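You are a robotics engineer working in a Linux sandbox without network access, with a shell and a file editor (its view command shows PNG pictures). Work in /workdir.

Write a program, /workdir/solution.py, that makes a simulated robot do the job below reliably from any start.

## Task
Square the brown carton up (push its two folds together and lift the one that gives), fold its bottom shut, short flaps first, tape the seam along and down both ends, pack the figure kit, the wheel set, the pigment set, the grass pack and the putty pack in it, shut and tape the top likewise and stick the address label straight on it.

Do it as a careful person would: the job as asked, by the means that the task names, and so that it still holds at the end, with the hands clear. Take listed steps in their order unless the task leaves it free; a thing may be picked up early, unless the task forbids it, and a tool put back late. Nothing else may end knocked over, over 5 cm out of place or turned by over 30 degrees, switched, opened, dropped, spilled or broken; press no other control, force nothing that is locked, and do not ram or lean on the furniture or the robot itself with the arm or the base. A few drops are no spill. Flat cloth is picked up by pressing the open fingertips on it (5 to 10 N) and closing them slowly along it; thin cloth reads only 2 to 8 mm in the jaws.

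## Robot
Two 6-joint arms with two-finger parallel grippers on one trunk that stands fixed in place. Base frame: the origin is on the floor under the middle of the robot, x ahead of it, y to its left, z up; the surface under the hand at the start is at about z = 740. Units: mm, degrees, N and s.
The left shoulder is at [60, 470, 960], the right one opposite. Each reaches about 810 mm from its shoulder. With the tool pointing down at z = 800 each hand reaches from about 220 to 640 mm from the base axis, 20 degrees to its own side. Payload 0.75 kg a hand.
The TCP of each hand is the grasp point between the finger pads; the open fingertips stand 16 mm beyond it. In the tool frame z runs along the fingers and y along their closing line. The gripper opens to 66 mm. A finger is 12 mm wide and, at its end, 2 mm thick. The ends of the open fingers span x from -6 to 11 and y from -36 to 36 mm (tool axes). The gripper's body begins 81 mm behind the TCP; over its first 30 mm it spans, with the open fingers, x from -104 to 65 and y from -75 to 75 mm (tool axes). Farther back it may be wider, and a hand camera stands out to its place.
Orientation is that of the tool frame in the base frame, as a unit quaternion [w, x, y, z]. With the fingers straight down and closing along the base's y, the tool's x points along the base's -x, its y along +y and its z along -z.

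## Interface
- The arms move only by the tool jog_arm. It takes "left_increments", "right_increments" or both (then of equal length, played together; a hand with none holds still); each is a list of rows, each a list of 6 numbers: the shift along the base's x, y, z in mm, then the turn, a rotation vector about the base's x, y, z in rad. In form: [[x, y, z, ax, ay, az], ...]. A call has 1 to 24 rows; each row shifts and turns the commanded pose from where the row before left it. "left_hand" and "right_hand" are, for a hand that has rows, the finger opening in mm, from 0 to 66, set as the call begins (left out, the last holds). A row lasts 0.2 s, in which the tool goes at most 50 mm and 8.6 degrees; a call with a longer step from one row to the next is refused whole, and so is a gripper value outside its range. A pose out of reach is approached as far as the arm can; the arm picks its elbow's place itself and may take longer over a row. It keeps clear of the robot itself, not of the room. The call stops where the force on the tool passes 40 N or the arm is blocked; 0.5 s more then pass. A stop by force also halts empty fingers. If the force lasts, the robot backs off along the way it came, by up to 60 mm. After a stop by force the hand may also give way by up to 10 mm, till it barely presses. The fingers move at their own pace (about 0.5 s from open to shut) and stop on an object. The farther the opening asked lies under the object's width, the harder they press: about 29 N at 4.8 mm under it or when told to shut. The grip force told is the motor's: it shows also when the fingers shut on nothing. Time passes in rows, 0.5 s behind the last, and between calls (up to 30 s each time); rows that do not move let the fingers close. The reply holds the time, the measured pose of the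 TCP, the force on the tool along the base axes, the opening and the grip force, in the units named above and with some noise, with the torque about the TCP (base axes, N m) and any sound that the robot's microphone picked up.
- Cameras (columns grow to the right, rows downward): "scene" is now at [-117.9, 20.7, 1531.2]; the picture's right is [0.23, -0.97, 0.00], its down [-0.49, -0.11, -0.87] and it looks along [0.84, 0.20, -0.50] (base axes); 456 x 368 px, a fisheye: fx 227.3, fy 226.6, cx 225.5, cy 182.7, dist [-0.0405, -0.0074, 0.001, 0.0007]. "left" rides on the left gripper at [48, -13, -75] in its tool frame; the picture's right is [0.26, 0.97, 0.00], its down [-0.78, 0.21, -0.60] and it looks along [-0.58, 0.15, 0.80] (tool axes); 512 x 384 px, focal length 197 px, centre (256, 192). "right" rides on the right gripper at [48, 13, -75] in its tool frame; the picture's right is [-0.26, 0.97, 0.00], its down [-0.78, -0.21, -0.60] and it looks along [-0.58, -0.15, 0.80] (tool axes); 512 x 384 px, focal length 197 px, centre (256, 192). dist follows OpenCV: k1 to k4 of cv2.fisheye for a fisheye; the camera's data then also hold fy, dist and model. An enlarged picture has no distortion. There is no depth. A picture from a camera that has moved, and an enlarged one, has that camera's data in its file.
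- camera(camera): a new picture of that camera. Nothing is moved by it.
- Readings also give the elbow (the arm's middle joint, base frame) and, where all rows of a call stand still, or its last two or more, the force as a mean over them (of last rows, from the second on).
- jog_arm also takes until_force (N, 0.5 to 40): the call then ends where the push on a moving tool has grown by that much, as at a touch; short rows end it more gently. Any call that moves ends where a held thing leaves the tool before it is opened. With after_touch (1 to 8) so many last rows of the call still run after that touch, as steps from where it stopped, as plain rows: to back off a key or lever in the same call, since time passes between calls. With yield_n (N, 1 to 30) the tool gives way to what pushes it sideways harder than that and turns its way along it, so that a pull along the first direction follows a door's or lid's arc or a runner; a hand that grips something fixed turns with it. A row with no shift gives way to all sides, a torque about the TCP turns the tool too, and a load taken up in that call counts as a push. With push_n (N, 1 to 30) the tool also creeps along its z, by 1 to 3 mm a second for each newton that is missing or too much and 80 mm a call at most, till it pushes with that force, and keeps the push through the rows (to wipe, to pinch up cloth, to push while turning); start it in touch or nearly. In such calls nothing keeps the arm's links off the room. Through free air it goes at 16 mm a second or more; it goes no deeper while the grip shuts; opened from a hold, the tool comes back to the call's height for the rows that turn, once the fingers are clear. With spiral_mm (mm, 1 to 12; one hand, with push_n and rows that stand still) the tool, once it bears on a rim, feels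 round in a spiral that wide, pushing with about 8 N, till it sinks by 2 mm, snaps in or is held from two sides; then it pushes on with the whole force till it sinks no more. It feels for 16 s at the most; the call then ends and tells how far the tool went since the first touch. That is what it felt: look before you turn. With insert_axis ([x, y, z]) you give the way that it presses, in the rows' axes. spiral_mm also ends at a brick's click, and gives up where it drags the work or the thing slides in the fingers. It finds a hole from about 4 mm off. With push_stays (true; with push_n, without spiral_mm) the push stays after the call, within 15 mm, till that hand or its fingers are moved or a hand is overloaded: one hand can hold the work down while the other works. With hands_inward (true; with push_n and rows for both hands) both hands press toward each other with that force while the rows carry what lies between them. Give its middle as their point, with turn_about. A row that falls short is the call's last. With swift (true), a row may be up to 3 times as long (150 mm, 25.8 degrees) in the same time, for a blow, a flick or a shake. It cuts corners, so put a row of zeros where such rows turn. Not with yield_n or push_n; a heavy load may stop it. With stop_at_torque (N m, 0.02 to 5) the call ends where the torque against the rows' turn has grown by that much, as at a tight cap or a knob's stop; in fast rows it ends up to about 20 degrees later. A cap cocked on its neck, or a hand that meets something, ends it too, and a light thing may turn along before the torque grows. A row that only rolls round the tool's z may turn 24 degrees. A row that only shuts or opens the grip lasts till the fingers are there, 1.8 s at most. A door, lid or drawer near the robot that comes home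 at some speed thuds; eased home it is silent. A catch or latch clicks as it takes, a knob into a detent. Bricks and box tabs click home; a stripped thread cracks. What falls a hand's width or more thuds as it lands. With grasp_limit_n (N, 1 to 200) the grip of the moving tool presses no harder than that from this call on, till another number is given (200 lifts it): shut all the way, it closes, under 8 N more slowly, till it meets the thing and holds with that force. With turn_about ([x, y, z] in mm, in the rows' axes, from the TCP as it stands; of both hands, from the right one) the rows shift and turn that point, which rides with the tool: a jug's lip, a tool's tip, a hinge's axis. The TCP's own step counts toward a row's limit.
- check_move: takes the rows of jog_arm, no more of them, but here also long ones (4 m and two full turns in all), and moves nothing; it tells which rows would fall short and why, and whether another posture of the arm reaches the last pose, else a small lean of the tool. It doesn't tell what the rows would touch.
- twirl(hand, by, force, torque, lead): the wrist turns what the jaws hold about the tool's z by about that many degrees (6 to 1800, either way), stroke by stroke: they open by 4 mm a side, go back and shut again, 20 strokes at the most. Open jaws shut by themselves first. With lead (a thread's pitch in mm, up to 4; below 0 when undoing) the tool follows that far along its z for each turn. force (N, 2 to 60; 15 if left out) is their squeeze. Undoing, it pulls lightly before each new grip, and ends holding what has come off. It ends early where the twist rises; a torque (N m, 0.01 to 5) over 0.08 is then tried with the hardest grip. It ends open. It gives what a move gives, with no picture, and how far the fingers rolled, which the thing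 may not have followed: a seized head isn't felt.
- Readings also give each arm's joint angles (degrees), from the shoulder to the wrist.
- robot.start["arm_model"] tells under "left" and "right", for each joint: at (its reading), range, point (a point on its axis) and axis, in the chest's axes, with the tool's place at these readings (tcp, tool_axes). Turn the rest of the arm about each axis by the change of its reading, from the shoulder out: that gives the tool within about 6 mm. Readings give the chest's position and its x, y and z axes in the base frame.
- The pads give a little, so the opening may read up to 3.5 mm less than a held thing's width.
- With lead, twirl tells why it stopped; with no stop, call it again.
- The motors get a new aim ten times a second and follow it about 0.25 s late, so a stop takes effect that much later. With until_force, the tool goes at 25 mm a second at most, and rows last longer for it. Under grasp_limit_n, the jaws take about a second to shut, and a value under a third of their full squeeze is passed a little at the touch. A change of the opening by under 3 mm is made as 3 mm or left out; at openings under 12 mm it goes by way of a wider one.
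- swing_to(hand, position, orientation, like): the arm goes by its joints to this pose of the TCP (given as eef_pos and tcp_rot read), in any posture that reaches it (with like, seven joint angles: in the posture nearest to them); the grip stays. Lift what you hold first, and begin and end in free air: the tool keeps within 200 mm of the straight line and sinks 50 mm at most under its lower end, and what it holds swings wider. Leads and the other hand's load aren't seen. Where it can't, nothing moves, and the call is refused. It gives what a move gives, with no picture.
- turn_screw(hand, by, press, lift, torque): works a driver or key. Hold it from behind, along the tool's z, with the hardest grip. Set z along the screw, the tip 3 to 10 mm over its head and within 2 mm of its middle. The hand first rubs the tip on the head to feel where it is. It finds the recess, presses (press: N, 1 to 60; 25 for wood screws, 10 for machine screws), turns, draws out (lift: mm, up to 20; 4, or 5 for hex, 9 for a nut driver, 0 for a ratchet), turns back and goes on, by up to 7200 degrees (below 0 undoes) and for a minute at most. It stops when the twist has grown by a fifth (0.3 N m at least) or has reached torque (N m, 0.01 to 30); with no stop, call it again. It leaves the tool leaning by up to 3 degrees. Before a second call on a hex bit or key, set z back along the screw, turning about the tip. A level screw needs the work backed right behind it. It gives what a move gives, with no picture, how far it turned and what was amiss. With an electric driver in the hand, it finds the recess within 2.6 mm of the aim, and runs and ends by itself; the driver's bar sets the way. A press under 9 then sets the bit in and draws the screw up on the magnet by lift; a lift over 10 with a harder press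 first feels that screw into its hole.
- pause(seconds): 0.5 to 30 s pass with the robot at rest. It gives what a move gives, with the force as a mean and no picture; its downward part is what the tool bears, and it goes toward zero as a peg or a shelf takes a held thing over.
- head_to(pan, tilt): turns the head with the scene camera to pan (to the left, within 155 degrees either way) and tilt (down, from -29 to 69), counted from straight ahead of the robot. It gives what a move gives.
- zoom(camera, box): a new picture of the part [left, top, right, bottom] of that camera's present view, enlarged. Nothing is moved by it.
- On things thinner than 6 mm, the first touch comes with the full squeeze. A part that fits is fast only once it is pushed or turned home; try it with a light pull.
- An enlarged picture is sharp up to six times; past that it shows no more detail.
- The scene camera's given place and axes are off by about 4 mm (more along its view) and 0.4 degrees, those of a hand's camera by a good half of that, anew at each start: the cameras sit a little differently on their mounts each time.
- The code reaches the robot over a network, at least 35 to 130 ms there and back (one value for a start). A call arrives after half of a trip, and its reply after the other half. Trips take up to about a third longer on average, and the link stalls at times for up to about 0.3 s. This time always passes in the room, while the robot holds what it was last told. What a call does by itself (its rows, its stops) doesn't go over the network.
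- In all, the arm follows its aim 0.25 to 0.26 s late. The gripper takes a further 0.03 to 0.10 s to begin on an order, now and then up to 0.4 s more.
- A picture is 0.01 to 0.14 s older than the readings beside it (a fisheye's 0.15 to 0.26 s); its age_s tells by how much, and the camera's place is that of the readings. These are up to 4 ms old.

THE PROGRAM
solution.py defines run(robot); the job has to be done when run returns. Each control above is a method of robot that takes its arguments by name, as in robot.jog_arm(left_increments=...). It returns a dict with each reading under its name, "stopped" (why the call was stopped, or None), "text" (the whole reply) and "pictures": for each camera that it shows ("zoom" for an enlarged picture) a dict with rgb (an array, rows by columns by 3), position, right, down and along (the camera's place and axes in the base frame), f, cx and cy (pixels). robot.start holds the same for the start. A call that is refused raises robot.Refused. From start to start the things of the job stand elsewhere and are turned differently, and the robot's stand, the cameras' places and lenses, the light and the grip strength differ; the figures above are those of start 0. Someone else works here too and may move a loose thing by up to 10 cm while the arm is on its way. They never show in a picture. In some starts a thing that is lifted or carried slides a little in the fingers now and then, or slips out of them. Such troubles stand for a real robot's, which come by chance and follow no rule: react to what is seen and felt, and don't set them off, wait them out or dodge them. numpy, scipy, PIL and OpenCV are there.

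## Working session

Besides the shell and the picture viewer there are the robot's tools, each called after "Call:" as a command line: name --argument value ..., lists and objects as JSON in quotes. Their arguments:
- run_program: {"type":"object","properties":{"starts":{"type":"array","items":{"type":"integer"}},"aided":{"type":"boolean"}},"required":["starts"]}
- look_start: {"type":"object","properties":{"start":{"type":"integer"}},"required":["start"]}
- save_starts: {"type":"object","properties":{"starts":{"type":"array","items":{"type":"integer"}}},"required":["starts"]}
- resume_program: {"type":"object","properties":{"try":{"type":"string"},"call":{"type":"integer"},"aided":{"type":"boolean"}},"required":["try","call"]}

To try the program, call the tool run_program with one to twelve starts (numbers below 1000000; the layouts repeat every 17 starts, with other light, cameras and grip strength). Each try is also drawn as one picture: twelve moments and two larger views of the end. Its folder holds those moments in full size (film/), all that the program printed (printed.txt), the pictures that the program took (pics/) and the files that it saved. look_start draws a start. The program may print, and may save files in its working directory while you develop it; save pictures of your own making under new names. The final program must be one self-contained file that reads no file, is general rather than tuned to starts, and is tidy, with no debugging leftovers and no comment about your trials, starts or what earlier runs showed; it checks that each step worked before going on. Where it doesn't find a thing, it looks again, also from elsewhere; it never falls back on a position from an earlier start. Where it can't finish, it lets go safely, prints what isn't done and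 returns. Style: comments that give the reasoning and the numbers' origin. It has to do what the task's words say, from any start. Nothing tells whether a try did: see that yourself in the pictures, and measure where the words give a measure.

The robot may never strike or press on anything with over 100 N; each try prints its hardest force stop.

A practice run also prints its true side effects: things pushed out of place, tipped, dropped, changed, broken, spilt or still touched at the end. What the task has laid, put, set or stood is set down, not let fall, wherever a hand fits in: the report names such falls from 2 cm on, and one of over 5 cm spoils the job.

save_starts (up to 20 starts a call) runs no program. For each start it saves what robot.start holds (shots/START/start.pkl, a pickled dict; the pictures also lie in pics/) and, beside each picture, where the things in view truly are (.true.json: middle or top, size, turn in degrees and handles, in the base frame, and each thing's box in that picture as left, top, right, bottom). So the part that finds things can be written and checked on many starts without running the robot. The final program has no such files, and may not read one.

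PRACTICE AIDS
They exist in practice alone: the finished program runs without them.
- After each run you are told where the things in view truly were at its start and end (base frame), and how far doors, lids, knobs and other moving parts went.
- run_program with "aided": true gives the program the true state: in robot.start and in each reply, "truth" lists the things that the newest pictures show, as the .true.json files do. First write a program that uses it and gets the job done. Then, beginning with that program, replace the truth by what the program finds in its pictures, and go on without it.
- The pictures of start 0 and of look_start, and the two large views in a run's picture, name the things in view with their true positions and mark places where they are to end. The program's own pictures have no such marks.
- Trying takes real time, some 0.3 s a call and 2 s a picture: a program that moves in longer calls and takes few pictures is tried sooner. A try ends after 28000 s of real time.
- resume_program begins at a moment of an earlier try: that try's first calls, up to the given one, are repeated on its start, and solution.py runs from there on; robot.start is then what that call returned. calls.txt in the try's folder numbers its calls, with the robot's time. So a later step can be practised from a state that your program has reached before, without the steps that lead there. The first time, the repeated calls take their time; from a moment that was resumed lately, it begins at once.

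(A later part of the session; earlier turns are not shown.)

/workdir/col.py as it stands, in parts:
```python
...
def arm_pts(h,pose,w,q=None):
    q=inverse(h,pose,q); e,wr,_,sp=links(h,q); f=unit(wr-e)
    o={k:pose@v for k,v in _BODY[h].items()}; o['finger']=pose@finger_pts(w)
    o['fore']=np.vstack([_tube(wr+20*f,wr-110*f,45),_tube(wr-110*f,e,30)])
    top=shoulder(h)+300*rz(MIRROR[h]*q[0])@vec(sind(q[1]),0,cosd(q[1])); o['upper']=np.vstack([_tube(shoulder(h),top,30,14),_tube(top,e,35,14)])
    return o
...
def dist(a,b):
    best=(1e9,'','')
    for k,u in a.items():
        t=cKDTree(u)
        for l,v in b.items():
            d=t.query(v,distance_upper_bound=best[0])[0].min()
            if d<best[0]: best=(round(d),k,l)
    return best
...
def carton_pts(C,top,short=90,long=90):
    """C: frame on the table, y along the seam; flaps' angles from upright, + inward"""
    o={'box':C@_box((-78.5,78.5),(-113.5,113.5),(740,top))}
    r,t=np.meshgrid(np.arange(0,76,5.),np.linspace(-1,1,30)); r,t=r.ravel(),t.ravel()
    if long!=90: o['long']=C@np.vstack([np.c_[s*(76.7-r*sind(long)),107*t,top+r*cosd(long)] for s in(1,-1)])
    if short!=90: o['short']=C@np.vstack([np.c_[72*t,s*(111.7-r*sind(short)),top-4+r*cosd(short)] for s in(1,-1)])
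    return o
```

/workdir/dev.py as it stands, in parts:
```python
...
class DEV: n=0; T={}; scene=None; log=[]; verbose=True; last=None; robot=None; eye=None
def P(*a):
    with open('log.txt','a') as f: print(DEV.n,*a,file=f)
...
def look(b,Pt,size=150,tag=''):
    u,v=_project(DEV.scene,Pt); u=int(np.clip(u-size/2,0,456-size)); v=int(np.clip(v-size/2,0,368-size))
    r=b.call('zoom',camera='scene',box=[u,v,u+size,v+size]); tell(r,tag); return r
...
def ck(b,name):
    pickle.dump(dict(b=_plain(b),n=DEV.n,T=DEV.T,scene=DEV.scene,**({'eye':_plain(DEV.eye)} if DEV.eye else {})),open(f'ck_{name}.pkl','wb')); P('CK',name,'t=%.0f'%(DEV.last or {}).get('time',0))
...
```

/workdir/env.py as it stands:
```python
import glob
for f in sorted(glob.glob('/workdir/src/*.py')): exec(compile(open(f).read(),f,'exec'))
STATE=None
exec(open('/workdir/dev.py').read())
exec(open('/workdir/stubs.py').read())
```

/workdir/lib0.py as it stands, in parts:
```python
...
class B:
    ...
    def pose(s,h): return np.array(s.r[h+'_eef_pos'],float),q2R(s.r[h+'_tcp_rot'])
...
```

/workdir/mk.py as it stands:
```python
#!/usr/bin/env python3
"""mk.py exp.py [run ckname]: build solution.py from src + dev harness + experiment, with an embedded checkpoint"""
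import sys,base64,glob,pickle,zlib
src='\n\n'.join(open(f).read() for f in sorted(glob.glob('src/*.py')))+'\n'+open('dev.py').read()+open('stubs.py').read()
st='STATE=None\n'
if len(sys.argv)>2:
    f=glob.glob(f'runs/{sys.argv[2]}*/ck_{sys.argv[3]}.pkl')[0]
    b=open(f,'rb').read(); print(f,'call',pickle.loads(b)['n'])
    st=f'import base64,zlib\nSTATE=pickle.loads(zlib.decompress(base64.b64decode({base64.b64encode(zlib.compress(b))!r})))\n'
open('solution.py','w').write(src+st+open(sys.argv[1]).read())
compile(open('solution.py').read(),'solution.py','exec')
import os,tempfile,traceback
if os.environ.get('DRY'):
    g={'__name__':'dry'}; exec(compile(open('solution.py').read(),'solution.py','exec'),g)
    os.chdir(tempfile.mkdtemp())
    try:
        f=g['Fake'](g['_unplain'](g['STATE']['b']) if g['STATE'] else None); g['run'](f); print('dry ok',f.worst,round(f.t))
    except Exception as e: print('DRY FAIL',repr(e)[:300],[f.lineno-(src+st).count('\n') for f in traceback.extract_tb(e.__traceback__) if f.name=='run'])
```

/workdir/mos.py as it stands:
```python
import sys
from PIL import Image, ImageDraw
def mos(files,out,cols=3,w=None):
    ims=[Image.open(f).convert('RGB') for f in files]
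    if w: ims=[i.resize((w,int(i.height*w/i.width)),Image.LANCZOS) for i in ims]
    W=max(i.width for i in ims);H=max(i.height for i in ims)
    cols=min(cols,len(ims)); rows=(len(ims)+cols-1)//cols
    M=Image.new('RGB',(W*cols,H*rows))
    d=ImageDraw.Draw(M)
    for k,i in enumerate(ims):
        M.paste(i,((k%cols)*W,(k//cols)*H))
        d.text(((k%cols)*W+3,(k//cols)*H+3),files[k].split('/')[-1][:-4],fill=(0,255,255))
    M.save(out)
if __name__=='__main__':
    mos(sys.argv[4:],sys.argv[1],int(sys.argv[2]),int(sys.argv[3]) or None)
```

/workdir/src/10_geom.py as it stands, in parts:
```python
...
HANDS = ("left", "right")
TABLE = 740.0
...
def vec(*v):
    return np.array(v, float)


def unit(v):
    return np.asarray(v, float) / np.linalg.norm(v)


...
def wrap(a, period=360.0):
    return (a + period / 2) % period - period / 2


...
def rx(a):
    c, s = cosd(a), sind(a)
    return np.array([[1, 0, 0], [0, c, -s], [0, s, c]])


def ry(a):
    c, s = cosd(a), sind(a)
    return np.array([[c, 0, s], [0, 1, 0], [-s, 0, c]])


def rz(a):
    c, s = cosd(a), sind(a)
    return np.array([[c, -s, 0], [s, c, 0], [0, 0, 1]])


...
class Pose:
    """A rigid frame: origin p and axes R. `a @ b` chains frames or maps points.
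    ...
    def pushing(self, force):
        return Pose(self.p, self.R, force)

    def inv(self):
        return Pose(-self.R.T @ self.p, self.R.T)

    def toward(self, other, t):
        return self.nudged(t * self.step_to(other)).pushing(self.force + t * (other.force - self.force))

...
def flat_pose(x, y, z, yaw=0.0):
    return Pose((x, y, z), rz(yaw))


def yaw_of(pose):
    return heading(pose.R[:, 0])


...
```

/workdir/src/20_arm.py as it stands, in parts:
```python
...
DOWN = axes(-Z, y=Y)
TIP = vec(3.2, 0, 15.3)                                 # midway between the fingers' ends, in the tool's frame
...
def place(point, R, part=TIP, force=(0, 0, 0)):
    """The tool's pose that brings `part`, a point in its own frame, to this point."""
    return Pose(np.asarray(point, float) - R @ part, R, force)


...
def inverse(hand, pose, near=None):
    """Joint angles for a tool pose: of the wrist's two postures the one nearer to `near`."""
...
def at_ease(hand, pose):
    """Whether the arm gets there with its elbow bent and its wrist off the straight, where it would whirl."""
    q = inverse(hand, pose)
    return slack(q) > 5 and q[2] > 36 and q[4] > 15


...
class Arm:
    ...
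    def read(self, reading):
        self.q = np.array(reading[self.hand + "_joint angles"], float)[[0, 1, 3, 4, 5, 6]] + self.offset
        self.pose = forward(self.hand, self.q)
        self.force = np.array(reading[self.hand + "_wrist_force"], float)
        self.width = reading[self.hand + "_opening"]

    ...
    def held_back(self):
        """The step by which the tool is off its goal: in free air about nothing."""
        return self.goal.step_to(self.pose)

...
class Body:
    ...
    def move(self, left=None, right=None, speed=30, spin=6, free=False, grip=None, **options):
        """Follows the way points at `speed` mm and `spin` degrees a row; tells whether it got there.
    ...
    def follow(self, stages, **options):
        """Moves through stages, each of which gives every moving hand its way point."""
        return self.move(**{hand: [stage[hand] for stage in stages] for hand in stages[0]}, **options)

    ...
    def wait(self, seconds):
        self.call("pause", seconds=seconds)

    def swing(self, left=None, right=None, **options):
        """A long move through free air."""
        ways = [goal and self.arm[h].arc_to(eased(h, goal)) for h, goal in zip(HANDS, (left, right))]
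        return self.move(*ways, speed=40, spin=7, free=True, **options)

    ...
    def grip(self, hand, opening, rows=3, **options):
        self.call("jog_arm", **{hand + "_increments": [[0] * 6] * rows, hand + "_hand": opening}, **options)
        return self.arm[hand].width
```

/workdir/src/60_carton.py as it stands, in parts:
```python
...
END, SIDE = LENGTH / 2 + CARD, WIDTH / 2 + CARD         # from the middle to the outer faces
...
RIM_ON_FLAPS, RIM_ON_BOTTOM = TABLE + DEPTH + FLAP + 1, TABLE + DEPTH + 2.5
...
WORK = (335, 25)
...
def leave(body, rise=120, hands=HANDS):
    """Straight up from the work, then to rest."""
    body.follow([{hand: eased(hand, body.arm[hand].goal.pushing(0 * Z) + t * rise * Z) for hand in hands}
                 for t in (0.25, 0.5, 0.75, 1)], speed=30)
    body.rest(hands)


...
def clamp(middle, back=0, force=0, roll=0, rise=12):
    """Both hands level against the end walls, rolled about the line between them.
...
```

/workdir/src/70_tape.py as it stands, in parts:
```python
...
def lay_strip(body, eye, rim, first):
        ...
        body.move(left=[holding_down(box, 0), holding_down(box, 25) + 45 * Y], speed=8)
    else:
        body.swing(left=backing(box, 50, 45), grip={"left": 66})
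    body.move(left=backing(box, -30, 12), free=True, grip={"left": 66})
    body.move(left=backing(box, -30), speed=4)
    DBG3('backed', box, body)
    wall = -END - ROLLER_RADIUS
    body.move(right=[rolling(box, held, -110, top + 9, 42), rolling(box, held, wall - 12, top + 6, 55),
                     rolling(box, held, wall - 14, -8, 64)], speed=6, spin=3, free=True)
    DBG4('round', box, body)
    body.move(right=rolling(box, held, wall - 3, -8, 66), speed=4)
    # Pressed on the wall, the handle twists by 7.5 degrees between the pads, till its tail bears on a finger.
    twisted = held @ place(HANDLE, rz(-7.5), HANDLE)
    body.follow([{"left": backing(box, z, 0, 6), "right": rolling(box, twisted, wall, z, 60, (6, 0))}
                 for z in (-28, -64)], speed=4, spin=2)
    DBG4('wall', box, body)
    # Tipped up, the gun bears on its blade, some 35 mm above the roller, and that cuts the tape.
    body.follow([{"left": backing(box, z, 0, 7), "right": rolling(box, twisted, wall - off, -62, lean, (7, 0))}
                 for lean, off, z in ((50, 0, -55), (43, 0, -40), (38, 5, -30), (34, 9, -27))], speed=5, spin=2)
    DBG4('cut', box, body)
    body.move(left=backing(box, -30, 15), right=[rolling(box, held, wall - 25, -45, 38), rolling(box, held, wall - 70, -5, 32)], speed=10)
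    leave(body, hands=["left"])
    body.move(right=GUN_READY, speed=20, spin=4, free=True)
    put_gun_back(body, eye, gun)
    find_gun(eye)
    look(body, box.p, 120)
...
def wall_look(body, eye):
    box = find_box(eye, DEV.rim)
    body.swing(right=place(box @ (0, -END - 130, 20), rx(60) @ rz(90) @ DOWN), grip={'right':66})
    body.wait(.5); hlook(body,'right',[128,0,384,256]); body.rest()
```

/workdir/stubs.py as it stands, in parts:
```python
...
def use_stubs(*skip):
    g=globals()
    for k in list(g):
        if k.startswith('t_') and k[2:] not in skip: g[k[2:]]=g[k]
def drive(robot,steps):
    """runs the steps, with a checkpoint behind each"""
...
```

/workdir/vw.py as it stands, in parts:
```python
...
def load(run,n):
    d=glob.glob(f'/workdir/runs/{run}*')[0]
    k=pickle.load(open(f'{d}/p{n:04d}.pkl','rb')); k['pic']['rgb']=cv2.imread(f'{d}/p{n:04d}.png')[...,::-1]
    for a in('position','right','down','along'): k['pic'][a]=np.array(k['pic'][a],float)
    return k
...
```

```bash
cd /workdir
python3 - <<'E'
s=open('src/70_tape.py').read()
s=s.replace("wall - 14, -8, 64","wall - 14, -12, 64").replace("wall - 3, -8, 66","wall - 3, -12, 66").replace("for z in (-28, -64)]","for z in (-30, -60)]").replace("wall - off, -62, lean","wall - off, -60, lean")
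open('src/70_tape.py','w').write(s)
E
cat > t.py <<'E'
exec(open('env.py').read()); exec(open('col.py').read())
import glob
L=[]
for k in range(17):
    T=pickle.load(open(glob.glob(f'runs/02[78]_start{k}/T.pkl')[0],'rb')); t=T['address label']; L.append((k,t['centre'],t['yaw']))
L.append((99,[551,9,815],-118))
for k,c,yaw in L:
    lab=flat_pose(*c,wrap(yaw+90,180)); o=[]
    for sg in (90,-90):
        p=lab@place((-44,0,0),ry(-68)@rz(sg)@DOWN); q=inverse('right',p); r=[]
        for cy in (25,180,250):
            C=carton_pts(flat_pose(335,cy,0),835)
            r.append(min(dist(arm_pts('right',p+lab.R@w,24),C)[0] for w in (vec(0,0,0),vec(-35,0,10))))
        o.append((q.round().astype(int),r))
    print(k,c[:2],round(yaw_of(lab)),*o)
for x in (298,372):
  for cy in (180,250):
    for sg in (90,-90):
        p=flat_pose(x,cy,838,90)@place((-44,0,0),ry(-62)@rz(sg)@DOWN); print(x,cy,sg,inverse('right',p))
E
python3 t.py
```

```text
0 [580.0, -10.0] 0 (array([ 59,  59,  64, -86,  53,  26]), [1, 6, 39]) (array([  59,   58,   66,  -87,   53, -152]), [1, 33, 94])
1 [582.0, -83.0] -27 (array([ 59,  72,  37, -70,  79,  17]), [1, 21, 38]) (array([  58,   70,   42,  -71,   78, -161]), [2, 29, 78])
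2 [575.0, -58.0] -4 (array([ 58,  54,  75, -89,  55,  34]), [1, 8, 74]) (array([  57,   54,   77,  -90,   55, -145]), [0, 63, 129])
3 [568.0, -120.0] -18 (array([ 57,  54,  75, -81,  65,  35]), [1, 27, 88]) (array([  57,   53,   77,  -82,   65, -144]), [1, 85, 148])
4 [580.0, -60.0] 0 (array([ 56,  52,  80, -95,  51,  37]), [0, 19, 88]) (array([  56,   51,   81,  -96,   50, -142]), [1, 75, 142])
5 [595.0, 38.0] 4 (array([ 59,  68,  47, -81,  51,  14]), [2, 7, 8]) (array([  59,   66,   50,  -82,   50, -164]), [2, 17, 62])
6 [559.0, -47.0] -1 (array([ 59,  53,  79, -92,  54,  36]), [1, 4, 73]) (array([  59,   52,   80,  -93,   53, -143]), [1, 59, 126])
7 [578.0, -18.0] -4 (array([ 60,  61,  61, -83,  57,  24]), [1, 7, 35]) (array([  59,   60,   63,  -84,   57, -154]), [1, 32, 91])
8 [627.0, -41.0] -1 (array([ 53,  60,  62, -88,  49,  25]), [5, 20, 69]) (array([  53,   59,   64,  -89,   49, -154]), [5, 71, 129])
9 [589.0, -21.0] 20 (array([  51,   49,   87, -123,   35,   51]), [2, 35, 104]) (array([  50,   49,   88, -125,   35, -128]), [2, 87, 152])
10 [538.0, -34.0] 3 (array([ 61,  51,  83, -95,  52,  39]), [0, 2, 70]) (array([  61,   50,   85,  -96,   52, -140]), [1, 52, 121])
11 [579.0, -36.0] -9 (array([ 60,  62,  59, -80,  61,  24]), [1, 7, 38]) (array([  59,   61,   61,  -81,   61, -155]), [1, 36, 95])
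12 [630.0, -46.0] 9 (array([  50,   54,   75, -105,   39,   37]), [8, 39, 106]) (array([  49,   54,   77, -106,   39, -142]), [9, 96, 161])
13 [581.0, -35.0] 2 (array([ 57,  55,  75, -93,  50,  33]), [0, 5, 69]) (array([  57,   54,   77,  -95,   49, -145]), [1, 57, 123])
14 [537.0, 12.0] 11 (array([ 62,  53,  79, -99,  46,  37]), [1, 2, 46]) (array([  61,   52,   81, -100,   46, -141]), [1, 26, 93])
15 [576.0, -65.0] 0 (array([ 56,  51,  82, -96,  51,  38]), [1, 24, 93]) (array([  56,   51,   83,  -97,   51, -140]), [0, 79, 147])
16 [549.0, 0.0] -7 (array([ 64,  64,  54, -78,  64,  22]), [1, 2, 10]) (array([  64,   63,   57,  -79,   63, -157]), [1, 19, 66])Traceback (most recent call last):
  File "/workdir/t.py", line 13, in <module>
    r.append(min(dist(arm_pts('right',p+lab.R@w,24),C)[0] for w in (vec(0,0,0),vec(-35,0,10))))
             ~~~^^^^^^^^^^^^^^^^^^^^^^^^^^^^^^^^^^^^^^^^^^^^^^^^^^^^^^^^^^^^^^^^^^^^^^^^^^^^^^
  File "/workdir/t.py", line 13, in <genexpr>
    r.append(min(dist(arm_pts('right',p+lab.R@w,24),C)[0] for w in (vec(0,0,0),vec(-35,0,10))))
                      ~~~~~~~^^^^^^^^^^^^^^^^^^^^^^
  File "<string>", line 20, in arm_pts
  File "/workdir/src/20_arm.py", line 39, in links
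    base = rz(m * q[0])
                  ~^^^
TypeError: 'NoneType' object is not subscriptable
```

```bash
cd /workdir && cat > src/80_label.py <<'E'
# ---------------------------------------------------------------- the label

LABEL_LENGTH, LABEL_WIDTH, LABEL_HEIGHT = 114, 76, TABLE + 75
LABEL_BITE = vec(13 - LABEL_LENGTH / 2, 0, 0)       # its near end overhangs the feeder by 24 mm
LABEL_SPOT = flat_pose(WORK[0], 230, RIM_ON_BOTTOM)


def on_right_wall(box, back=0):
    return box @ place((0, -END - 3.5 - back, -50), rx(50) @ rz(-90) @ DOWN)


def make_room(body, eye):
    """The hand has to come at the label low and from the work spot, so the carton is pushed to the left."""
    box = find_box(eye, RIM_ON_BOTTOM)
    body.swing(right=on_right_wall(box, 50) + 100 * Z, grip={"right": 66})
    body.move(right=on_right_wall(box, 12), free=True)
    body.move(right=on_right_wall(box), speed=5)
    body.move(right=[on_right_wall(box.toward(LABEL_SPOT, t)) for t in np.linspace(0, 1, 6)[1:]], speed=12)
    body.move(right=on_right_wall(LABEL_SPOT, 40) + 20 * Z, speed=15)
    leave(body, hands=["right"])


def pinching(label, skew, tilt):
    """One finger over the label's near end and one under it; the hand's rear camera is on the right."""
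    return label @ place(LABEL_BITE, rz(skew) @ ry(tilt - 90) @ rz(-90) @ DOWN)


def lab(body, tag, at):
    look(body, at, 90); t = DEV.T['address label']; a = body.arm['right']
    P(tag, t['n'], t['centre'], t['yaw'], t['tilt'], t['foot_top_z'], 'tip', a.pose @ TIP, a.width, a.held_back()[:3])


def take_label(body, eye):
    arm = body.arm["right"]
    label = find_label(eye)
    skew = next(s for s in range(0, 41, 4) if at_ease("right", pinching(label, s, 22) + 25 * Z))
    P('skew', skew)
    tool = pinching(label, skew, 22)
    back = label.R @ rz(skew) @ -X
    body.swing(right=tool + 70 * back + 90 * Z, grip={"right": 24})
    body.move(right=tool + 35 * back + 5 * Z, free=True)
    body.move(right=tool, speed=6)
    lab(body, 'at', label.p)
    body.grip("right", 0, rows=5, grasp_limit_n=200)
    lab(body, 'shut', label.p)
    body.move(right=[tool + 4 * back + 15 * Z, tool + 16 * back + 35 * Z, tool + 36 * back + 65 * Z], speed=4)
    lab(body, 'up', label.p)
    body.move(right=tool + 90 * back + 130 * Z, speed=12)
    lab(body, 'free', arm.pose.p)
    DEV.T['skew'] = skew
E
cat > e1.py <<'E'
def over(body,eye):
    box=find_box(eye,RIM_ON_BOTTOM,LABEL_SPOT); skew=DEV.T['skew']
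    held=pinching(Pose(),skew,22).inv().R@X; held=unit(held*(1,0,1)); H=np.column_stack([held,np.cross(Y*np.sign((pinching(Pose(),skew,22).inv().R@Z)[1]),held),Y*np.sign((pinching(Pose(),skew,22).inv().R@Z)[1])])
    P(H)
    def lay(rise,tilt=26,y=0): return box@place(vec(-36,LABEL_BITE[0]+y,2+rise),rz(90)@ry(tilt)@H.T)
    body.swing(right=lay(110,y=-40)); lab(body,'over',box.p)
    ck(body,'over')
    for r in (80,60,45,30,15,3):
        body.move(right=lay(r),speed=5); lab(body,r,box.p+vec(-36,0,0))
def run(robot):
    DEV.verbose=False; DEV.rim=RIM_ON_BOTTOM
    use_stubs(); drive(robot,[make_room,take_label,over])
E
python3 mk.py e1.py 076 wall_look
```

```text
runs/076_start6/ck_wall_look.pkl call 686
```

Call:
resume_program --try "076_start6" --call 686 --aided true

```text
start 6: the program ran to its end; ended at 1520 s after 32 calls; force stops 0; side effects: show label is still touched; picture: runs/079_start6/film.png
truly, at the start (base frame, mm): figure kit middle [265.0, 110.0, 753.0], turned -90.0 degrees; brown carton inside top [287.0, -96.0, 818.0], turned -66.0 degrees; wheel set middle [634.0, 166.0, 755.0], turned 7.0 degrees; pigment set middle [586.0, -171.0, 757.0], turned 34.0 degrees; grass pack middle [352.0, 132.0, 752.0], turned -102.0 degrees; putty pack middle [541.0, 185.0, 754.0], turned 39.0 degrees; address label middle [559.0, -47.0, 815.0], turned -91.0 degrees; brown carton left wall middle [309.0, -48.0, 748.0], turned to 2.0 degrees (shut 90.0, open 0.0); brown carton front bottom flap middle [247.0, -114.0, 742.0], turned to 0.0 degrees (shut 90.0, open 0.0); brown carton left bottom flap middle [236.0, -81.0, 748.0], turned to 0.0 degrees (shut 90.0, open 0.0); brown carton back wall middle [385.0, -216.0, 751.0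], turned to 178.0 degrees (shut 90.0, open 0.0); brown carton front top flap middle [399.0, -45.0, 742.0], turned to 0.0 degrees (shut 90.0, open 0.0); brown carton left top flap middle [381.0, -15.0, 748.0], turned to 0.0 degrees (shut 90.0, open 0.0); brown carton back bottom flap middle [309.0, -251.0, 751.0], turned to 0.0 degrees (shut 90.0, open 0.0); brown carton back top flap middle [461.0, -182.0, 751.0], turned to 0.0 degrees (shut 90.0, open 0.0); label feeder middle [585.0, -48.0, 777.0], turned -91.0 degrees
truly, at the end (base frame, mm): brown carton middle [426.0, 230.0, 787.0], turned -92.0 degrees; brown carton inside top [350.0, 232.0, 748.0], turned -92.0 degrees; address label middle [305.0, 231.0, 860.0], turned 3.0 degrees; brown carton right top flap middle [347.0, 158.0, 829.0], turned to 89.9 degrees (shut 90.0, open 0.0); brown carton back top flap middle [311.0, 233.0, 833.0], turned to 90.2 degrees (shut 90.0, open 0.0); brown carton front top flap middle [388.0, 231.0, 833.0], turned to 90.2 degrees (shut 90.0, open 0.0); brown carton right wall middle [346.0, 120.0, 787.0], turned to 89.8 degrees (shut 90.0, open 0.0); brown carton back wall middle [273.0, 234.0, 787.0], turned to 90.2 degrees (shut 90.0, open 0.0); brown carton left top flap middle [352.0, 305.0, 829.0], turned to 89.9 degrees (shut 90.0, open 0.0); brown carton back bottom flap middle [311.0, 233.0, 742.0], turned to 90.0 degrees (shut 90.0, open 0.0); brown carton left wall middle [353.0, 343.0, 787.0], turned to 89.8 degrees (shut 90.0, open 0.0); label feeder middle [574.0, -3.0, 777.0], turned -118.0 degrees
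truly, parts that move: brown carton left wall turns from 90 (shut) to 0 (open) degrees: 2 at the start, 2 to 89.8 on the way, 89.8 at the end; brown carton front bottom flap turns from 90 (shut) to 0 (open) degrees: 0 at the start, 0 to 0 on the way, 0 at the end; brown carton left bottom flap turns from 90 (shut) to 0 (open) degrees: 0 at the start, 0 to 0 on the way, 0 at the end; brown carton back wall turns from 90 (shut) to 0 (open) degrees: 178 at the start, 90.2 to 178 on the way, 90.2 at the end; brown carton front top flap turns from 90 (shut) to 0 (open) degrees: 0 at the start, 0 to 90.3 on the way, 90.2 at the end; brown carton left top flap turns from 90 (shut) to 0 (open) degrees: 0 at the start, 0 to 90 on the way, 89.9 at the end; brown carton back bottom flap turns from 90 (shut) to 0 (open) degrees: 0 at the start, 0 to 90 on the way, 90 at the end; brown carton back top flap turns from 90 (shut) to 0 (open) degrees: 0 at the start, 0 to 90.2 on the way, 90.2 at the end
```

```bash
cd /workdir && N=90 W=170 ./G 079 | grep -v ' T C';  ./M 079 4 340
```

```text
== 079_start6
688 T box C[414, 23, 787] yaw-94 tilt90 bt=90 bw=90 ft=90 gun[401, -481, 769] -7 0 lt=90 lw=90 rt=90 rw=90
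695 CK make_room t=1481
697 skew 24
702 at 702 [551.0, 9.0, 815.0] -118.0 0 [814.0, 816.0] tip [513.1 29.2 816.8] 24.0 [0.9 -0.3 1.8]
703 r grip 0 -> 2.4
704 shut 704 [551.0, 9.0, 821.0] -118.0 0 [815.0, 826.0] tip [513.7 30.4 818.1] 2.4 [1.5 0.8 3. ]
706 up 706 [505.0, 12.0, 847.0] -115.0 32 [815.0, 878.0] tip [473.7 31.4 868.1] 0.0 [-2.5 -0.6 -11.8]
708 free 708 [448.0, 19.0, 909.0] -115.0 35 [875.0, 943.0] tip [419.6 36.4 934.1] 0.0 [-2.8 0.6 -10.8]
708 CK take_label t=0
709 T box C[427, 230, 787] yaw-91 tilt90 In[350, 232, 748] bt=90 bw=90 ft=90 lt=90 lw=90 rt=90 rw=90
709 [[-0.4 0.9 0. ]
 [0. -0. 1. ]
 [0.9 0.4 0. ]]
712 over 712 [307.0, 184.0, 914.0] 2.0 39 [879.0, 948.0] tip [311.1 148.1 944.3] 0.0 [-1.5 -0.8 -1.4]
712 CK over t=0
714 80 714 [307.0, 225.0, 887.0] 2.0 39 [853.0, 922.0] tip [311. 189.6 917.8] 0.0 [-2.3 0.8 2.2]
716 60 716 [305.0, 227.0, 867.0] 3.0 36 [835.0, 899.0] tip [309.9 189.7 894.9] 0.0 [-3.3 1. -0.8]
718 45 718 [305.0, 231.0, 860.0] 3.0 27 [835.0, 885.0] tip [308.5 189.8 880.4] 0.0 [-4.6 1.1 -0.2]
718 TROUBLE over the right hand can't reach [323. 177. 871.] [54.4 68.9 33. 69.9 60.4 11.1] ['over:1342', 'move:1184', 'move:323', 'command:266']
718 CK fail t=0
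```

View /workdir/v/a.png

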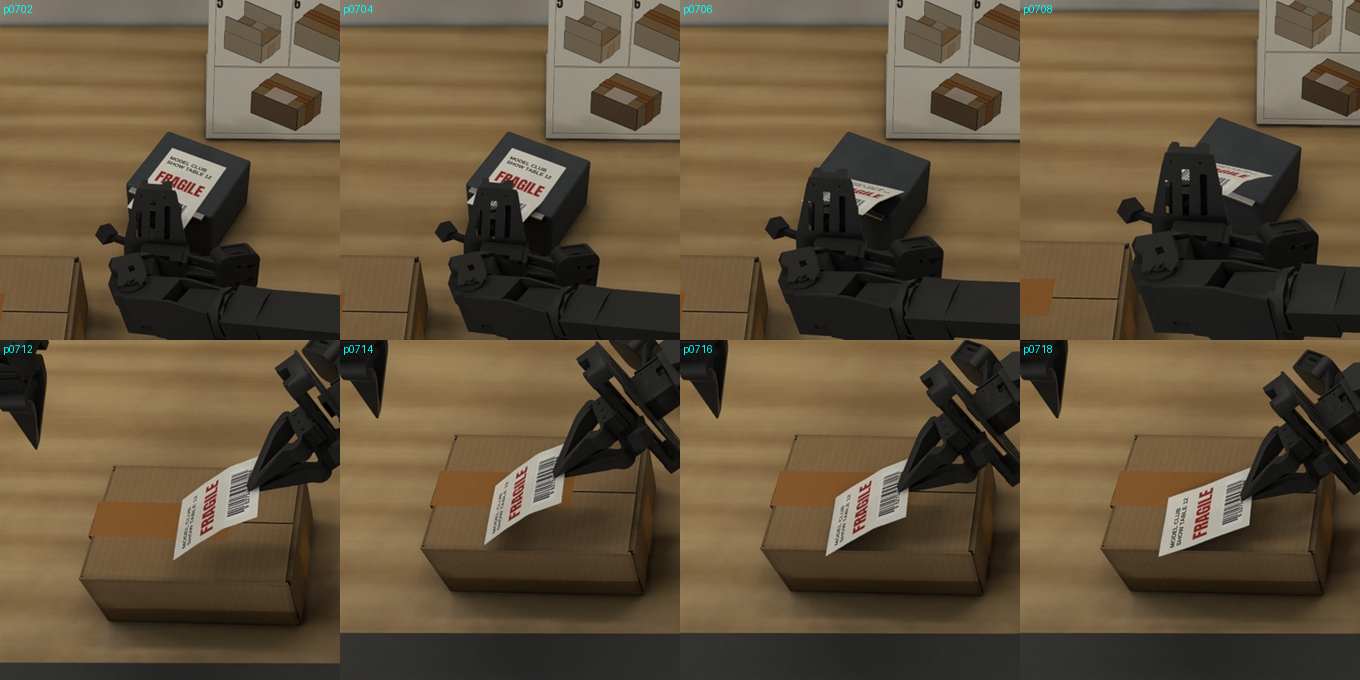

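```bash
cd /workdir && python3 -c "
from mos import mos
mos(['runs/076_start6/p0682.png','runs/079_start6/p0688.png','runs/079_start6/p0709.png'],'v/a.png',3,400)"; ls runs/079_start6/; head -5 runs/079_start6/calls.txt | cut -c1-200; sed -n '636,690p' runs/079_start6/calls.txt | cut -c1-130
```

```text
calls.txt
ck_fail.pkl
ck_make_room.pkl
ck_over.pkl
ck_take_label.pkl
film
film.png
log.txt
p0688.pkl
p0688.png
p0697.pkl
p0697.png
p0702.pkl
p0702.png
p0704.pkl
p0704.png
p0706.pkl
p0706.png
p0708.pkl
p0708.png
p0709.pkl
p0709.png
p0712.pkl
p0712.png
p0714.pkl
p0714.png
p0716.pkl
p0716.png
p0718.pkl
p0718.png
pics
printed.txt
solution.py
tr.pkl
1 1.6 s head_to
2 1.6 s camera
3 4.3 s jog_arm
4 5.4 s pause
5 5.5 s zoom
636 1373.2 s jog_arm
637 1375.4 s jog_arm
638 1376.5 s pause
639 1376.6 s zoom
640 1376.7 s zoom
641 1376.8 s zoom
642 1381.2 s jog_arm
643 1381.3 s zoom
644 1381.4 s zoom
645 1381.6 s zoom
646 1383.4 s jog_arm
647 1383.5 s zoom
648 1388.9 s jog_arm
649 1389.7 s jog_arm
650 1389.8 s zoom
651 1389.9 s zoom
652 1394.5 s jog_arm
653 1395.8 s jog_arm
654 1397.0 s jog_arm
655 1397.1 s zoom
656 1402.5 s jog_arm
657 1404.1 s jog_arm
658 1404.2 s zoom
659 1405.4 s jog_arm
660 1408.8 s jog_arm
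661 1408.9 s zoom
662 1414.4 s jog_arm
663 1414.5 s zoom
664 1417.1 s jog_arm
665 1418.6 s jog_arm
666 1423.2 s jog_arm
667 1425.0 s jog_arm
668 1427.2 s jog_arm
669 1428.4 s pause
670 1428.5 s zoom
671 1428.6 s zoom
672 1430.4 s jog_arm
673 1431.6 s jog_arm
674 1437.0 s jog_arm
675 1441.0 s jog_arm
676 1442.4 s jog_arm
677 1444.2 s jog_arm
678 1446.8 s jog_arm
679 1447.9 s pause
680 1448.0 s zoom
681 1448.1 s zoom
682 1448.3 s zoom
683 1453.7 s jog_arm
684 1454.8 s pause
685 1454.9 s zoom
686 1460.3 s jog_arm
687 1461.4 s pause
688 1461.5 s zoom
689 1466.1 s jog_arm
690 1467.5 s jog_arm
```

View /workdir/v/a.png

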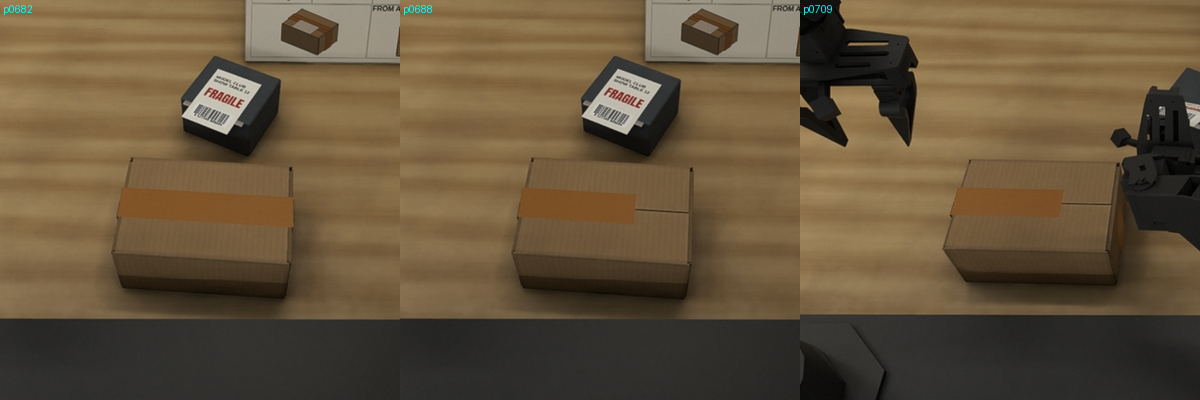

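```bash
cd /workdir
cat > e1.py <<'E'
def over(body,eye):
    box=find_box(eye,RIM_ON_BOTTOM,LABEL_SPOT); skew=DEV.T['skew']
    held=pinching(Pose(),skew,22).inv().R@X; held=unit(held*(1,0,1)); H=np.column_stack([held,np.cross(Y*np.sign((pinching(Pose(),skew,22).inv().R@Z)[1]),held),Y*np.sign((pinching(Pose(),skew,22).inv().R@Z)[1])])
    spot=box@flat_pose(-36,-30,2,90)
    def lay(rise,tilt=26,y=0): return spot@place(vec(LABEL_BITE[0]+y,0,rise),ry(tilt)@H.T)
    body.move(right=lay(80),free=True)
    for r in (45,25,10,2):
        body.move(right=lay(r),speed=5); lab(body,r,spot.p)
    ck(body,'laid')
    def press(x,rise=0,f=0): return (spot@place((x,0,rise),ry(20)@rz(0)@DOWN)).pushing(-f*Z)
    body.swing(left=press(30,90),grip={'left':44}); body.move(left=press(30,20),free=True)
    body.move(left=[press(30,0),press(30,0,6)],speed=5); lab(body,'pressed',spot.p); P(body.arm['left'].held_back())
    body.grip('right',10); lab(body,'open',spot.p)
    body.move(right=lay(2,y=-10),speed=3); lab(body,'back10',spot.p)
    body.move(right=[lay(3,y=-25),lay(25,y=-50)],speed=4); lab(body,'back50',spot.p)
    body.move(left=[press(30),press(30,20)],speed=5); leave(body); lab(body,'clear',spot.p)
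def run(robot):
    DEV.verbose=False; DEV.rim=RIM_ON_BOTTOM
    use_stubs(); drive(robot,[over])
E
python3 mk.py e1.py 079 over
```

```text
runs/079_start6/ck_over.pkl call 712
```

Call:
resume_program --try "079_start6" --call 712 --aided true

```text
start 6: the program ran to its end; ended at 1544 s after 24 calls; force stops 0; side effects: none; picture: runs/080_start6/film.png
truly, at the start (base frame, mm): figure kit middle [265.0, 110.0, 753.0], turned -90.0 degrees; brown carton inside top [287.0, -96.0, 818.0], turned -66.0 degrees; wheel set middle [634.0, 166.0, 755.0], turned 7.0 degrees; pigment set middle [586.0, -171.0, 757.0], turned 34.0 degrees; grass pack middle [352.0, 132.0, 752.0], turned -102.0 degrees; putty pack middle [541.0, 185.0, 754.0], turned 39.0 degrees; address label middle [559.0, -47.0, 815.0], turned -91.0 degrees; brown carton left wall middle [309.0, -48.0, 748.0], turned to 2.0 degrees (shut 90.0, open 0.0); brown carton front bottom flap middle [247.0, -114.0, 742.0], turned to 0.0 degrees (shut 90.0, open 0.0); brown carton left bottom flap middle [236.0, -81.0, 748.0], turned to 0.0 degrees (shut 90.0, open 0.0); brown carton back wall middle [385.0, -216.0, 751.0], turned to 178.0 degrees (shut 90.0, open 0.0); brown carton front top flap middle [399.0, -45.0, 742.0], turned to 0.0 degrees (shut 90.0, open 0.0); brown carton left top flap middle [381.0, -15.0, 748.0], turned to 0.0 degrees (shut 90.0, open 0.0); brown carton back bottom flap middle [309.0, -251.0, 751.0], turned to 0.0 degrees (shut 90.0, open 0.0); brown carton back top flap middle [461.0, -182.0, 751.0], turned to 0.0 degrees (shut 90.0, open 0.0); label feeder middle [585.0, -48.0, 777.0], turned -91.0 degrees
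truly, at the end (base frame, mm): brown carton middle [428.0, 233.0, 787.0], turned -91.0 degrees; brown carton inside top [351.0, 235.0, 748.0], turned -91.0 degrees; address label middle [308.0, 206.0, 836.0], turned 2.0 degrees; brown carton left top flap middle [353.0, 309.0, 829.0], turned to 89.9 degrees (shut 90.0, open 0.0); brown carton back top flap middle [312.0, 236.0, 833.0], turned to 90.2 degrees (shut 90.0, open 0.0); brown carton front top flap middle [390.0, 234.0, 833.0], turned to 90.2 degrees (shut 90.0, open 0.0); brown carton left wall middle [354.0, 347.0, 787.0], turned to 89.8 degrees (shut 90.0, open 0.0); brown carton back wall middle [274.0, 237.0, 787.0], turned to 90.2 degrees (shut 90.0, open 0.0); brown carton right top flap middle [349.0, 161.0, 829.0], turned to 89.9 degrees (shut 90.0, open 0.0); brown carton back bottom flap middle [312.0, 236.0, 742.0], turned to 90.0 degrees (shut 90.0, open 0.0); red tape gun middle [401.0, -481.0, 769.0], turned -7.0 degrees; brown carton right wall middle [348.0, 123.0, 787.0], turned to 89.8 degrees (shut 90.0, open 0.0)
truly, parts that move: brown carton left wall turns from 90 (shut) to 0 (open) degrees: 2 at the start, 2 to 89.8 on the way, 89.8 at the end; brown carton front bottom flap turns from 90 (shut) to 0 (open) degrees: 0 at the start, 0 to 90 on the way, 90 at the end; brown carton left bottom flap turns from 90 (shut) to 0 (open) degrees: 0 at the start, 0 to 0 on the way, 0 at the end; brown carton back wall turns from 90 (shut) to 0 (open) degrees: 178 at the start, 90.2 to 178 on the way, 90.2 at the end; brown carton front top flap turns from 90 (shut) to 0 (open) degrees: 0 at the start, 0 to 90.2 on the way, 90.2 at the end; brown carton left top flap turns from 90 (shut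) to 0 (open) degrees: 0 at the start, 0 to 89.9 on the way, 89.9 at the end; brown carton back bottom flap turns from 90 (shut) to 0 (open) degrees: 0 at the start, 0 to 90 on the way, 90 at the end; brown carton back top flap turns from 90 (shut) to 0 (open) degrees: 0 at the start, 0 to 90.2 on the way, 90.2 at the end
```

```bash
cd /workdir && N=90 W=170 ./G 080 | grep -v ' T C';  ./M 080 5 272
```

```text
== 080_start6
713 T box C[426, 230, 787] yaw-92 tilt90 In[350, 232, 748] bB=90 bt=90 bw=90 fB=90 ft=90 lt=90 lw=90 rt=90 rw=90
716 45 716 [306.0, 202.0, 860.0] 1.0 27 [835.0, 886.0] tip [310.2 160. 881.6] 0.0 [-1.3 0.6 1. ]
718 25 718 [307.0, 204.0, 850.0] 1.0 15 [835.0, 866.0] tip [310.3 159.5 861.1] 0.0 [-1.2 0.1 0.5]
720 10 720 [307.0, 204.0, 843.0] 2.0 1 [835.0, 852.0] tip [310. 159.4 848.4] 0.0 [-1.5 -0. 2.8]
722 2 722 [308.0, 207.0, 843.0] 2.0 0 [835.0, 851.0] tip [311.1 161.7 847.7] 0.0 [-0.5 2.2 10. ]
722 CK laid t=0
726 pressed 726 [308.0, 207.0, 843.0] 2.0 0 [835.0, 851.0] tip [311.2 161.9 847.4] 0.0 [-0.3 2.5 9.7]
726 [-0.3 0.3 1.8 -0.8 -0.2 -0.1]
727 r grip 10 -> 9.3
728 open 728 [308.0, 206.0, 840.0] 2.0 0 [835.0, 846.0] tip [311.8 162.2 846.4] 9.3 [0.2 2.7 8.7]
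730 back10 730 [308.0, 206.0, 838.0] 2.0 0 [834.0, 842.0] tip [309.8 153.6 845.4] 9.0 [-1.4 4.1 7.6]
732 back50 732 [308.0, 206.0, 836.0] 2.0 0 [834.0, 837.0] tip [307. 108. 850.2] 10.2 [-2.7 -1.3 -10.3]
736 clear 736 [308.0, 206.0, 836.0] 2.0 0 [834.0, 837.0] tip [285.7 -340.7 1022.7] 10.2 [-1.2 -0.6 -2. ]
736 CK over t=0
```

View /workdir/v/a.png

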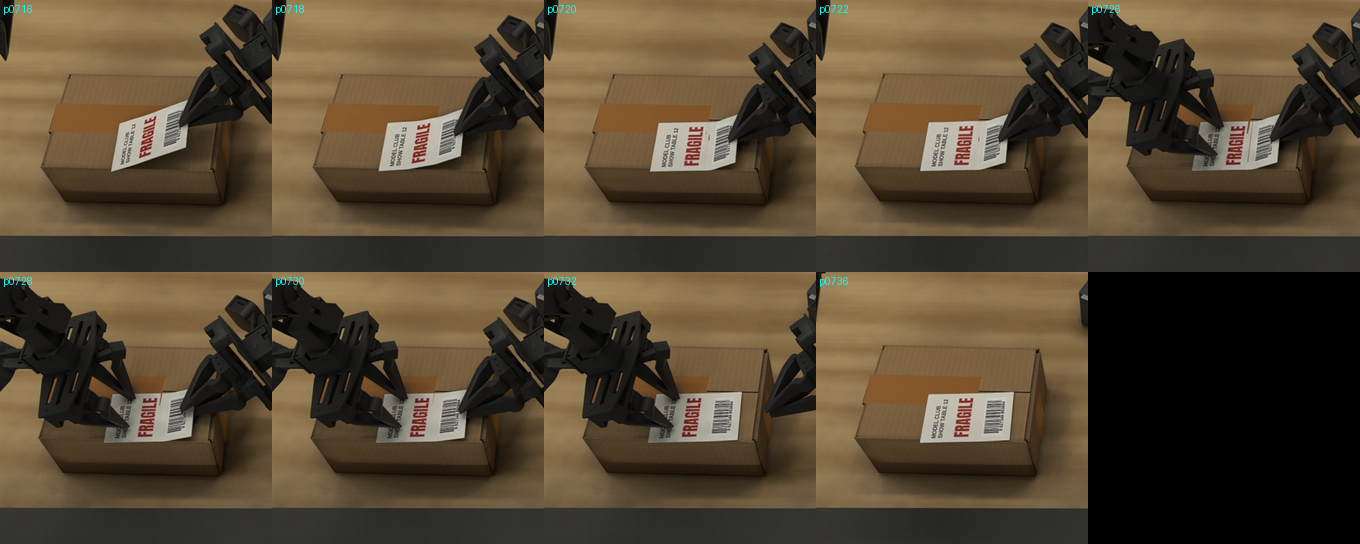

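```bash
cd /workdir && cat > e1.py <<'E'
def tipit(body,eye):
    box=find_box(eye,RIM_ON_BOTTOM,LABEL_SPOT); start=box+-42*Z
    force, aloft = 10, flat_pose(350,150, TABLE + 175)
    body.swing(**clamp(start + 170 * Z, 45), grip={"left": 66, "right": 0})
    body.follow([clamp(start + 30 * Z, 35), clamp(start, 12)], free=True)
    body.follow([clamp(start, 0, f) for f in (0, force)], speed=4)
    body.follow([clamp(start + 20 * Z, 0, force), clamp(aloft, 0, force)], speed=10)
    for a,b in ((0,-80),(-80,-115),(-115,-150)):
        body.follow([clamp(aloft, 0, force, r) for r in np.linspace(a, b, 9)], speed=15, spin=5)
        body.wait(1); lab(body,b,aloft.p)
def run(robot):
    DEV.verbose=False; DEV.rim=RIM_ON_BOTTOM
    use_stubs(); drive(robot,[tipit])
E
python3 mk.py e1.py 080 over
```

```text
runs/080_start6/ck_over.pkl call 736
```

Call:
resume_program --try "080_start6" --call 736 --aided true

```text
start 6: the program ran to its end; ended at 1572 s after 15 calls; force stops 3, the hardest at 56 N; side effects: none; picture: runs/081_start6/film.png
truly, at the start (base frame, mm): figure kit middle [265.0, 110.0, 753.0], turned -90.0 degrees; brown carton inside top [287.0, -96.0, 818.0], turned -66.0 degrees; wheel set middle [634.0, 166.0, 755.0], turned 7.0 degrees; pigment set middle [586.0, -171.0, 757.0], turned 34.0 degrees; grass pack middle [352.0, 132.0, 752.0], turned -102.0 degrees; putty pack middle [541.0, 185.0, 754.0], turned 39.0 degrees; address label middle [559.0, -47.0, 815.0], turned -91.0 degrees; brown carton left wall middle [309.0, -48.0, 748.0], turned to 2.0 degrees (shut 90.0, open 0.0); brown carton front bottom flap middle [247.0, -114.0, 742.0], turned to 0.0 degrees (shut 90.0, open 0.0); brown carton left bottom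 flap middle [236.0, -81.0, 748.0], turned to 0.0 degrees (shut 90.0, open 0.0); brown carton back wall middle [385.0, -216.0, 751.0], turned to 178.0 degrees (shut 90.0, open 0.0); brown carton front top flap middle [399.0, -45.0, 742.0], turned to 0.0 degrees (shut 90.0, open 0.0); brown carton left top flap middle [381.0, -15.0, 748.0], turned to 0.0 degrees (shut 90.0, open 0.0); brown carton back bottom flap middle [309.0, -251.0, 751.0], turned to 0.0 degrees (shut 90.0, open 0.0); brown carton back top flap middle [461.0, -182.0, 751.0], turned to 0.0 degrees (shut 90.0, open 0.0); label feeder middle [585.0, -48.0, 777.0], turned -91.0 degrees
truly, at the end (base frame, mm): brown carton middle [428.0, 233.0, 787.0], turned -91.0 degrees; address label middle [308.0, 206.0, 836.0], turned 2.0 degrees; brown carton back top flap middle [312.0, 236.0, 833.0], turned to 90.2 degrees (shut 90.0, open 0.0); brown carton left top flap middle [353.0, 309.0, 829.0], turned to 89.9 degrees (shut 90.0, open 0.0); brown carton front top flap middle [390.0, 234.0, 833.0], turned to 90.2 degrees (shut 90.0, open 0.0); brown carton right top flap middle [349.0, 161.0, 829.0], turned to 89.9 degrees (shut 90.0, open 0.0); brown carton back wall middle [274.0, 237.0, 787.0], turned to 90.2 degrees (shut 90.0, open 0.0); brown carton left wall middle [354.0, 347.0, 787.0], turned to 89.8 degrees (shut 90.0, open 0.0); brown carton right wall middle [348.0, 123.0, 787.0], turned to 89.8 degrees (shut 90.0, open 0.0); brown carton back bottom flap middle [312.0, 236.0, 742.0], turned to 90.0 degrees (shut 90.0, open 0.0); label feeder middle [574.0, -3.0, 777.0], turned -118.0 degrees
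truly, parts that move: brown carton left wall turns from 90 (shut) to 0 (open) degrees: 2 at the start, 2 to 89.8 on the way, 89.8 at the end; brown carton front bottom flap turns from 90 (shut) to 0 (open) degrees: 0 at the start, 0 to 0 on the way, 0 at the end; brown carton left bottom flap turns from 90 (shut) to 0 (open) degrees: 0 at the start, 0 to 0 on the way, 0 at the end; brown carton back wall turns from 90 (shut) to 0 (open) degrees: 178 at the start, 90.2 to 178 on the way, 90.2 at the end; brown carton front top flap turns from 90 (shut) to 0 (open) degrees: 0 at the start, 0 to 90.2 on the way, 90.2 at the end; brown carton left top flap turns from 90 (shut) to 0 (open) degrees: 0 at the start, 0 to 89.9 on the way, 89.9 at the end; brown carton back bottom flap turns from 90 (shut) to 0 (open) degrees: 0 at the start, 0 to 90 on the way, 90 at the end; brown carton back top flap turns from 90 (shut) to 0 (open) degrees: 0 at the start, 0 to 90.2 on the way, 90.2 at the end
```

```bash
cd /workdir && N=90 W=170 ./G 081 | grep -v ' T C';  ./M 081 3 400
```

```text
== 081_start6
737 T box C[428, 233, 787] yaw-91 tilt90 bt=90 bw=90 ft=90 gun[401, -481, 769] -7 0 lt=90 lw=90 rt=90 rw=90
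739 >> stopped in row 7 (left hand): the force on the tool passed its limit at 56 N (the readings are from after the stop); the commanded pose is now the measured one
740 >> stopped in row 6 (left hand): the force on the tool passed its limit at 50 N (the readings are from after the stop); the commanded pose is now the measured one
741 >> stopped in row 4 (left hand): the force on the tool passed its limit at 54 N (the readings are from after the stop); the commanded pose is now the measured one
745 -80 745 [308.0, 206.0, 836.0] 2.0 0 [834.0, 837.0] tip [332.4 45.3 917.6] 0.0 [-17. 9.1 2.2]
748 -115 748 [308.0, 206.0, 836.0] 2.0 0 [834.0, 837.0] tip [333.2 45.5 914.7] 0.0 [-16.2 9.6 -0.7]
751 -150 751 [308.0, 206.0, 836.0] 2.0 0 [834.0, 837.0] tip [330. 43.9 909.3] 0.0 [-19.2 8.4 -5.8]
751 CK tipit t=0
```

View /workdir/v/a.png

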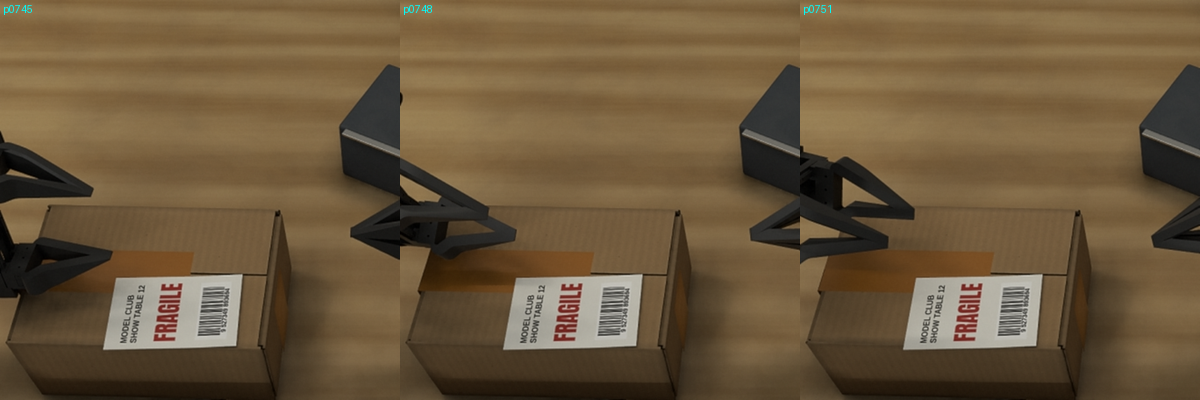

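```bash
cd /workdir && cat > t.py <<'E'
exec(open('env.py').read())
for r in range(0,-331,-30):
    s=clamp(flat_pose(350,150,915),0,0,r); print(r,[inverse(h,s[h]).round() for h in HANDS])
E
python3 t.py
```

```text
0 [array([ -1.,  19., 134.,  83.,  80.,  27.]), array([ 45.,  33., 105., 119.,  52.,  37.])]
-30 [array([ -1.,  20., 138.,  90.,  80.,  -7.]), array([ 47.,  33., 109., 130.,  52.,  -2.])]
-60 [array([ -2.,  24., 137.,  92.,  86., -42.]), array([ 47.,  36., 108., 135.,  60., -36.])]
-90 [array([ -2.,  28., 133.,  88.,  91., -70.]), array([ 45.,  39., 105., 129.,  65., -62.])]
-120 [array([ -1.,  27., 129.,  83.,  90., -96.]), array([ 43.,  39., 101., 119.,  64., -85.])]
-150 [array([  -1.,   22.,  130.,   80.,   85., -121.]), array([  43.,   35.,  101.,  114.,   58., -110.])]
-180 [array([  -1.,   18.,  134.,   84.,   80., -151.]), array([  46.,   32.,  105.,  118.,   51., -142.])]
-210 [array([ -1.,  18., 139.,  90.,  80., 173.]), array([ 48.,  32., 109., 131.,  52., 179.])]
-240 [array([ -2.,  23., 138.,  92.,  86., 138.]), array([ 47.,  35., 109., 135.,  60., 144.])]
-270 [array([ -2.,  27., 134.,  88.,  91., 109.]), array([ 45.,  38., 106., 129.,  65., 117.])]
-300 [array([ -2.,  27., 130.,  83.,  90.,  83.]), array([ 44.,  39., 102., 120.,  64.,  93.])]
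-330 [array([ -1.,  23., 130.,  80.,  85.,  57.]), array([ 44.,  36., 102., 114.,  58.,  69.])]
```

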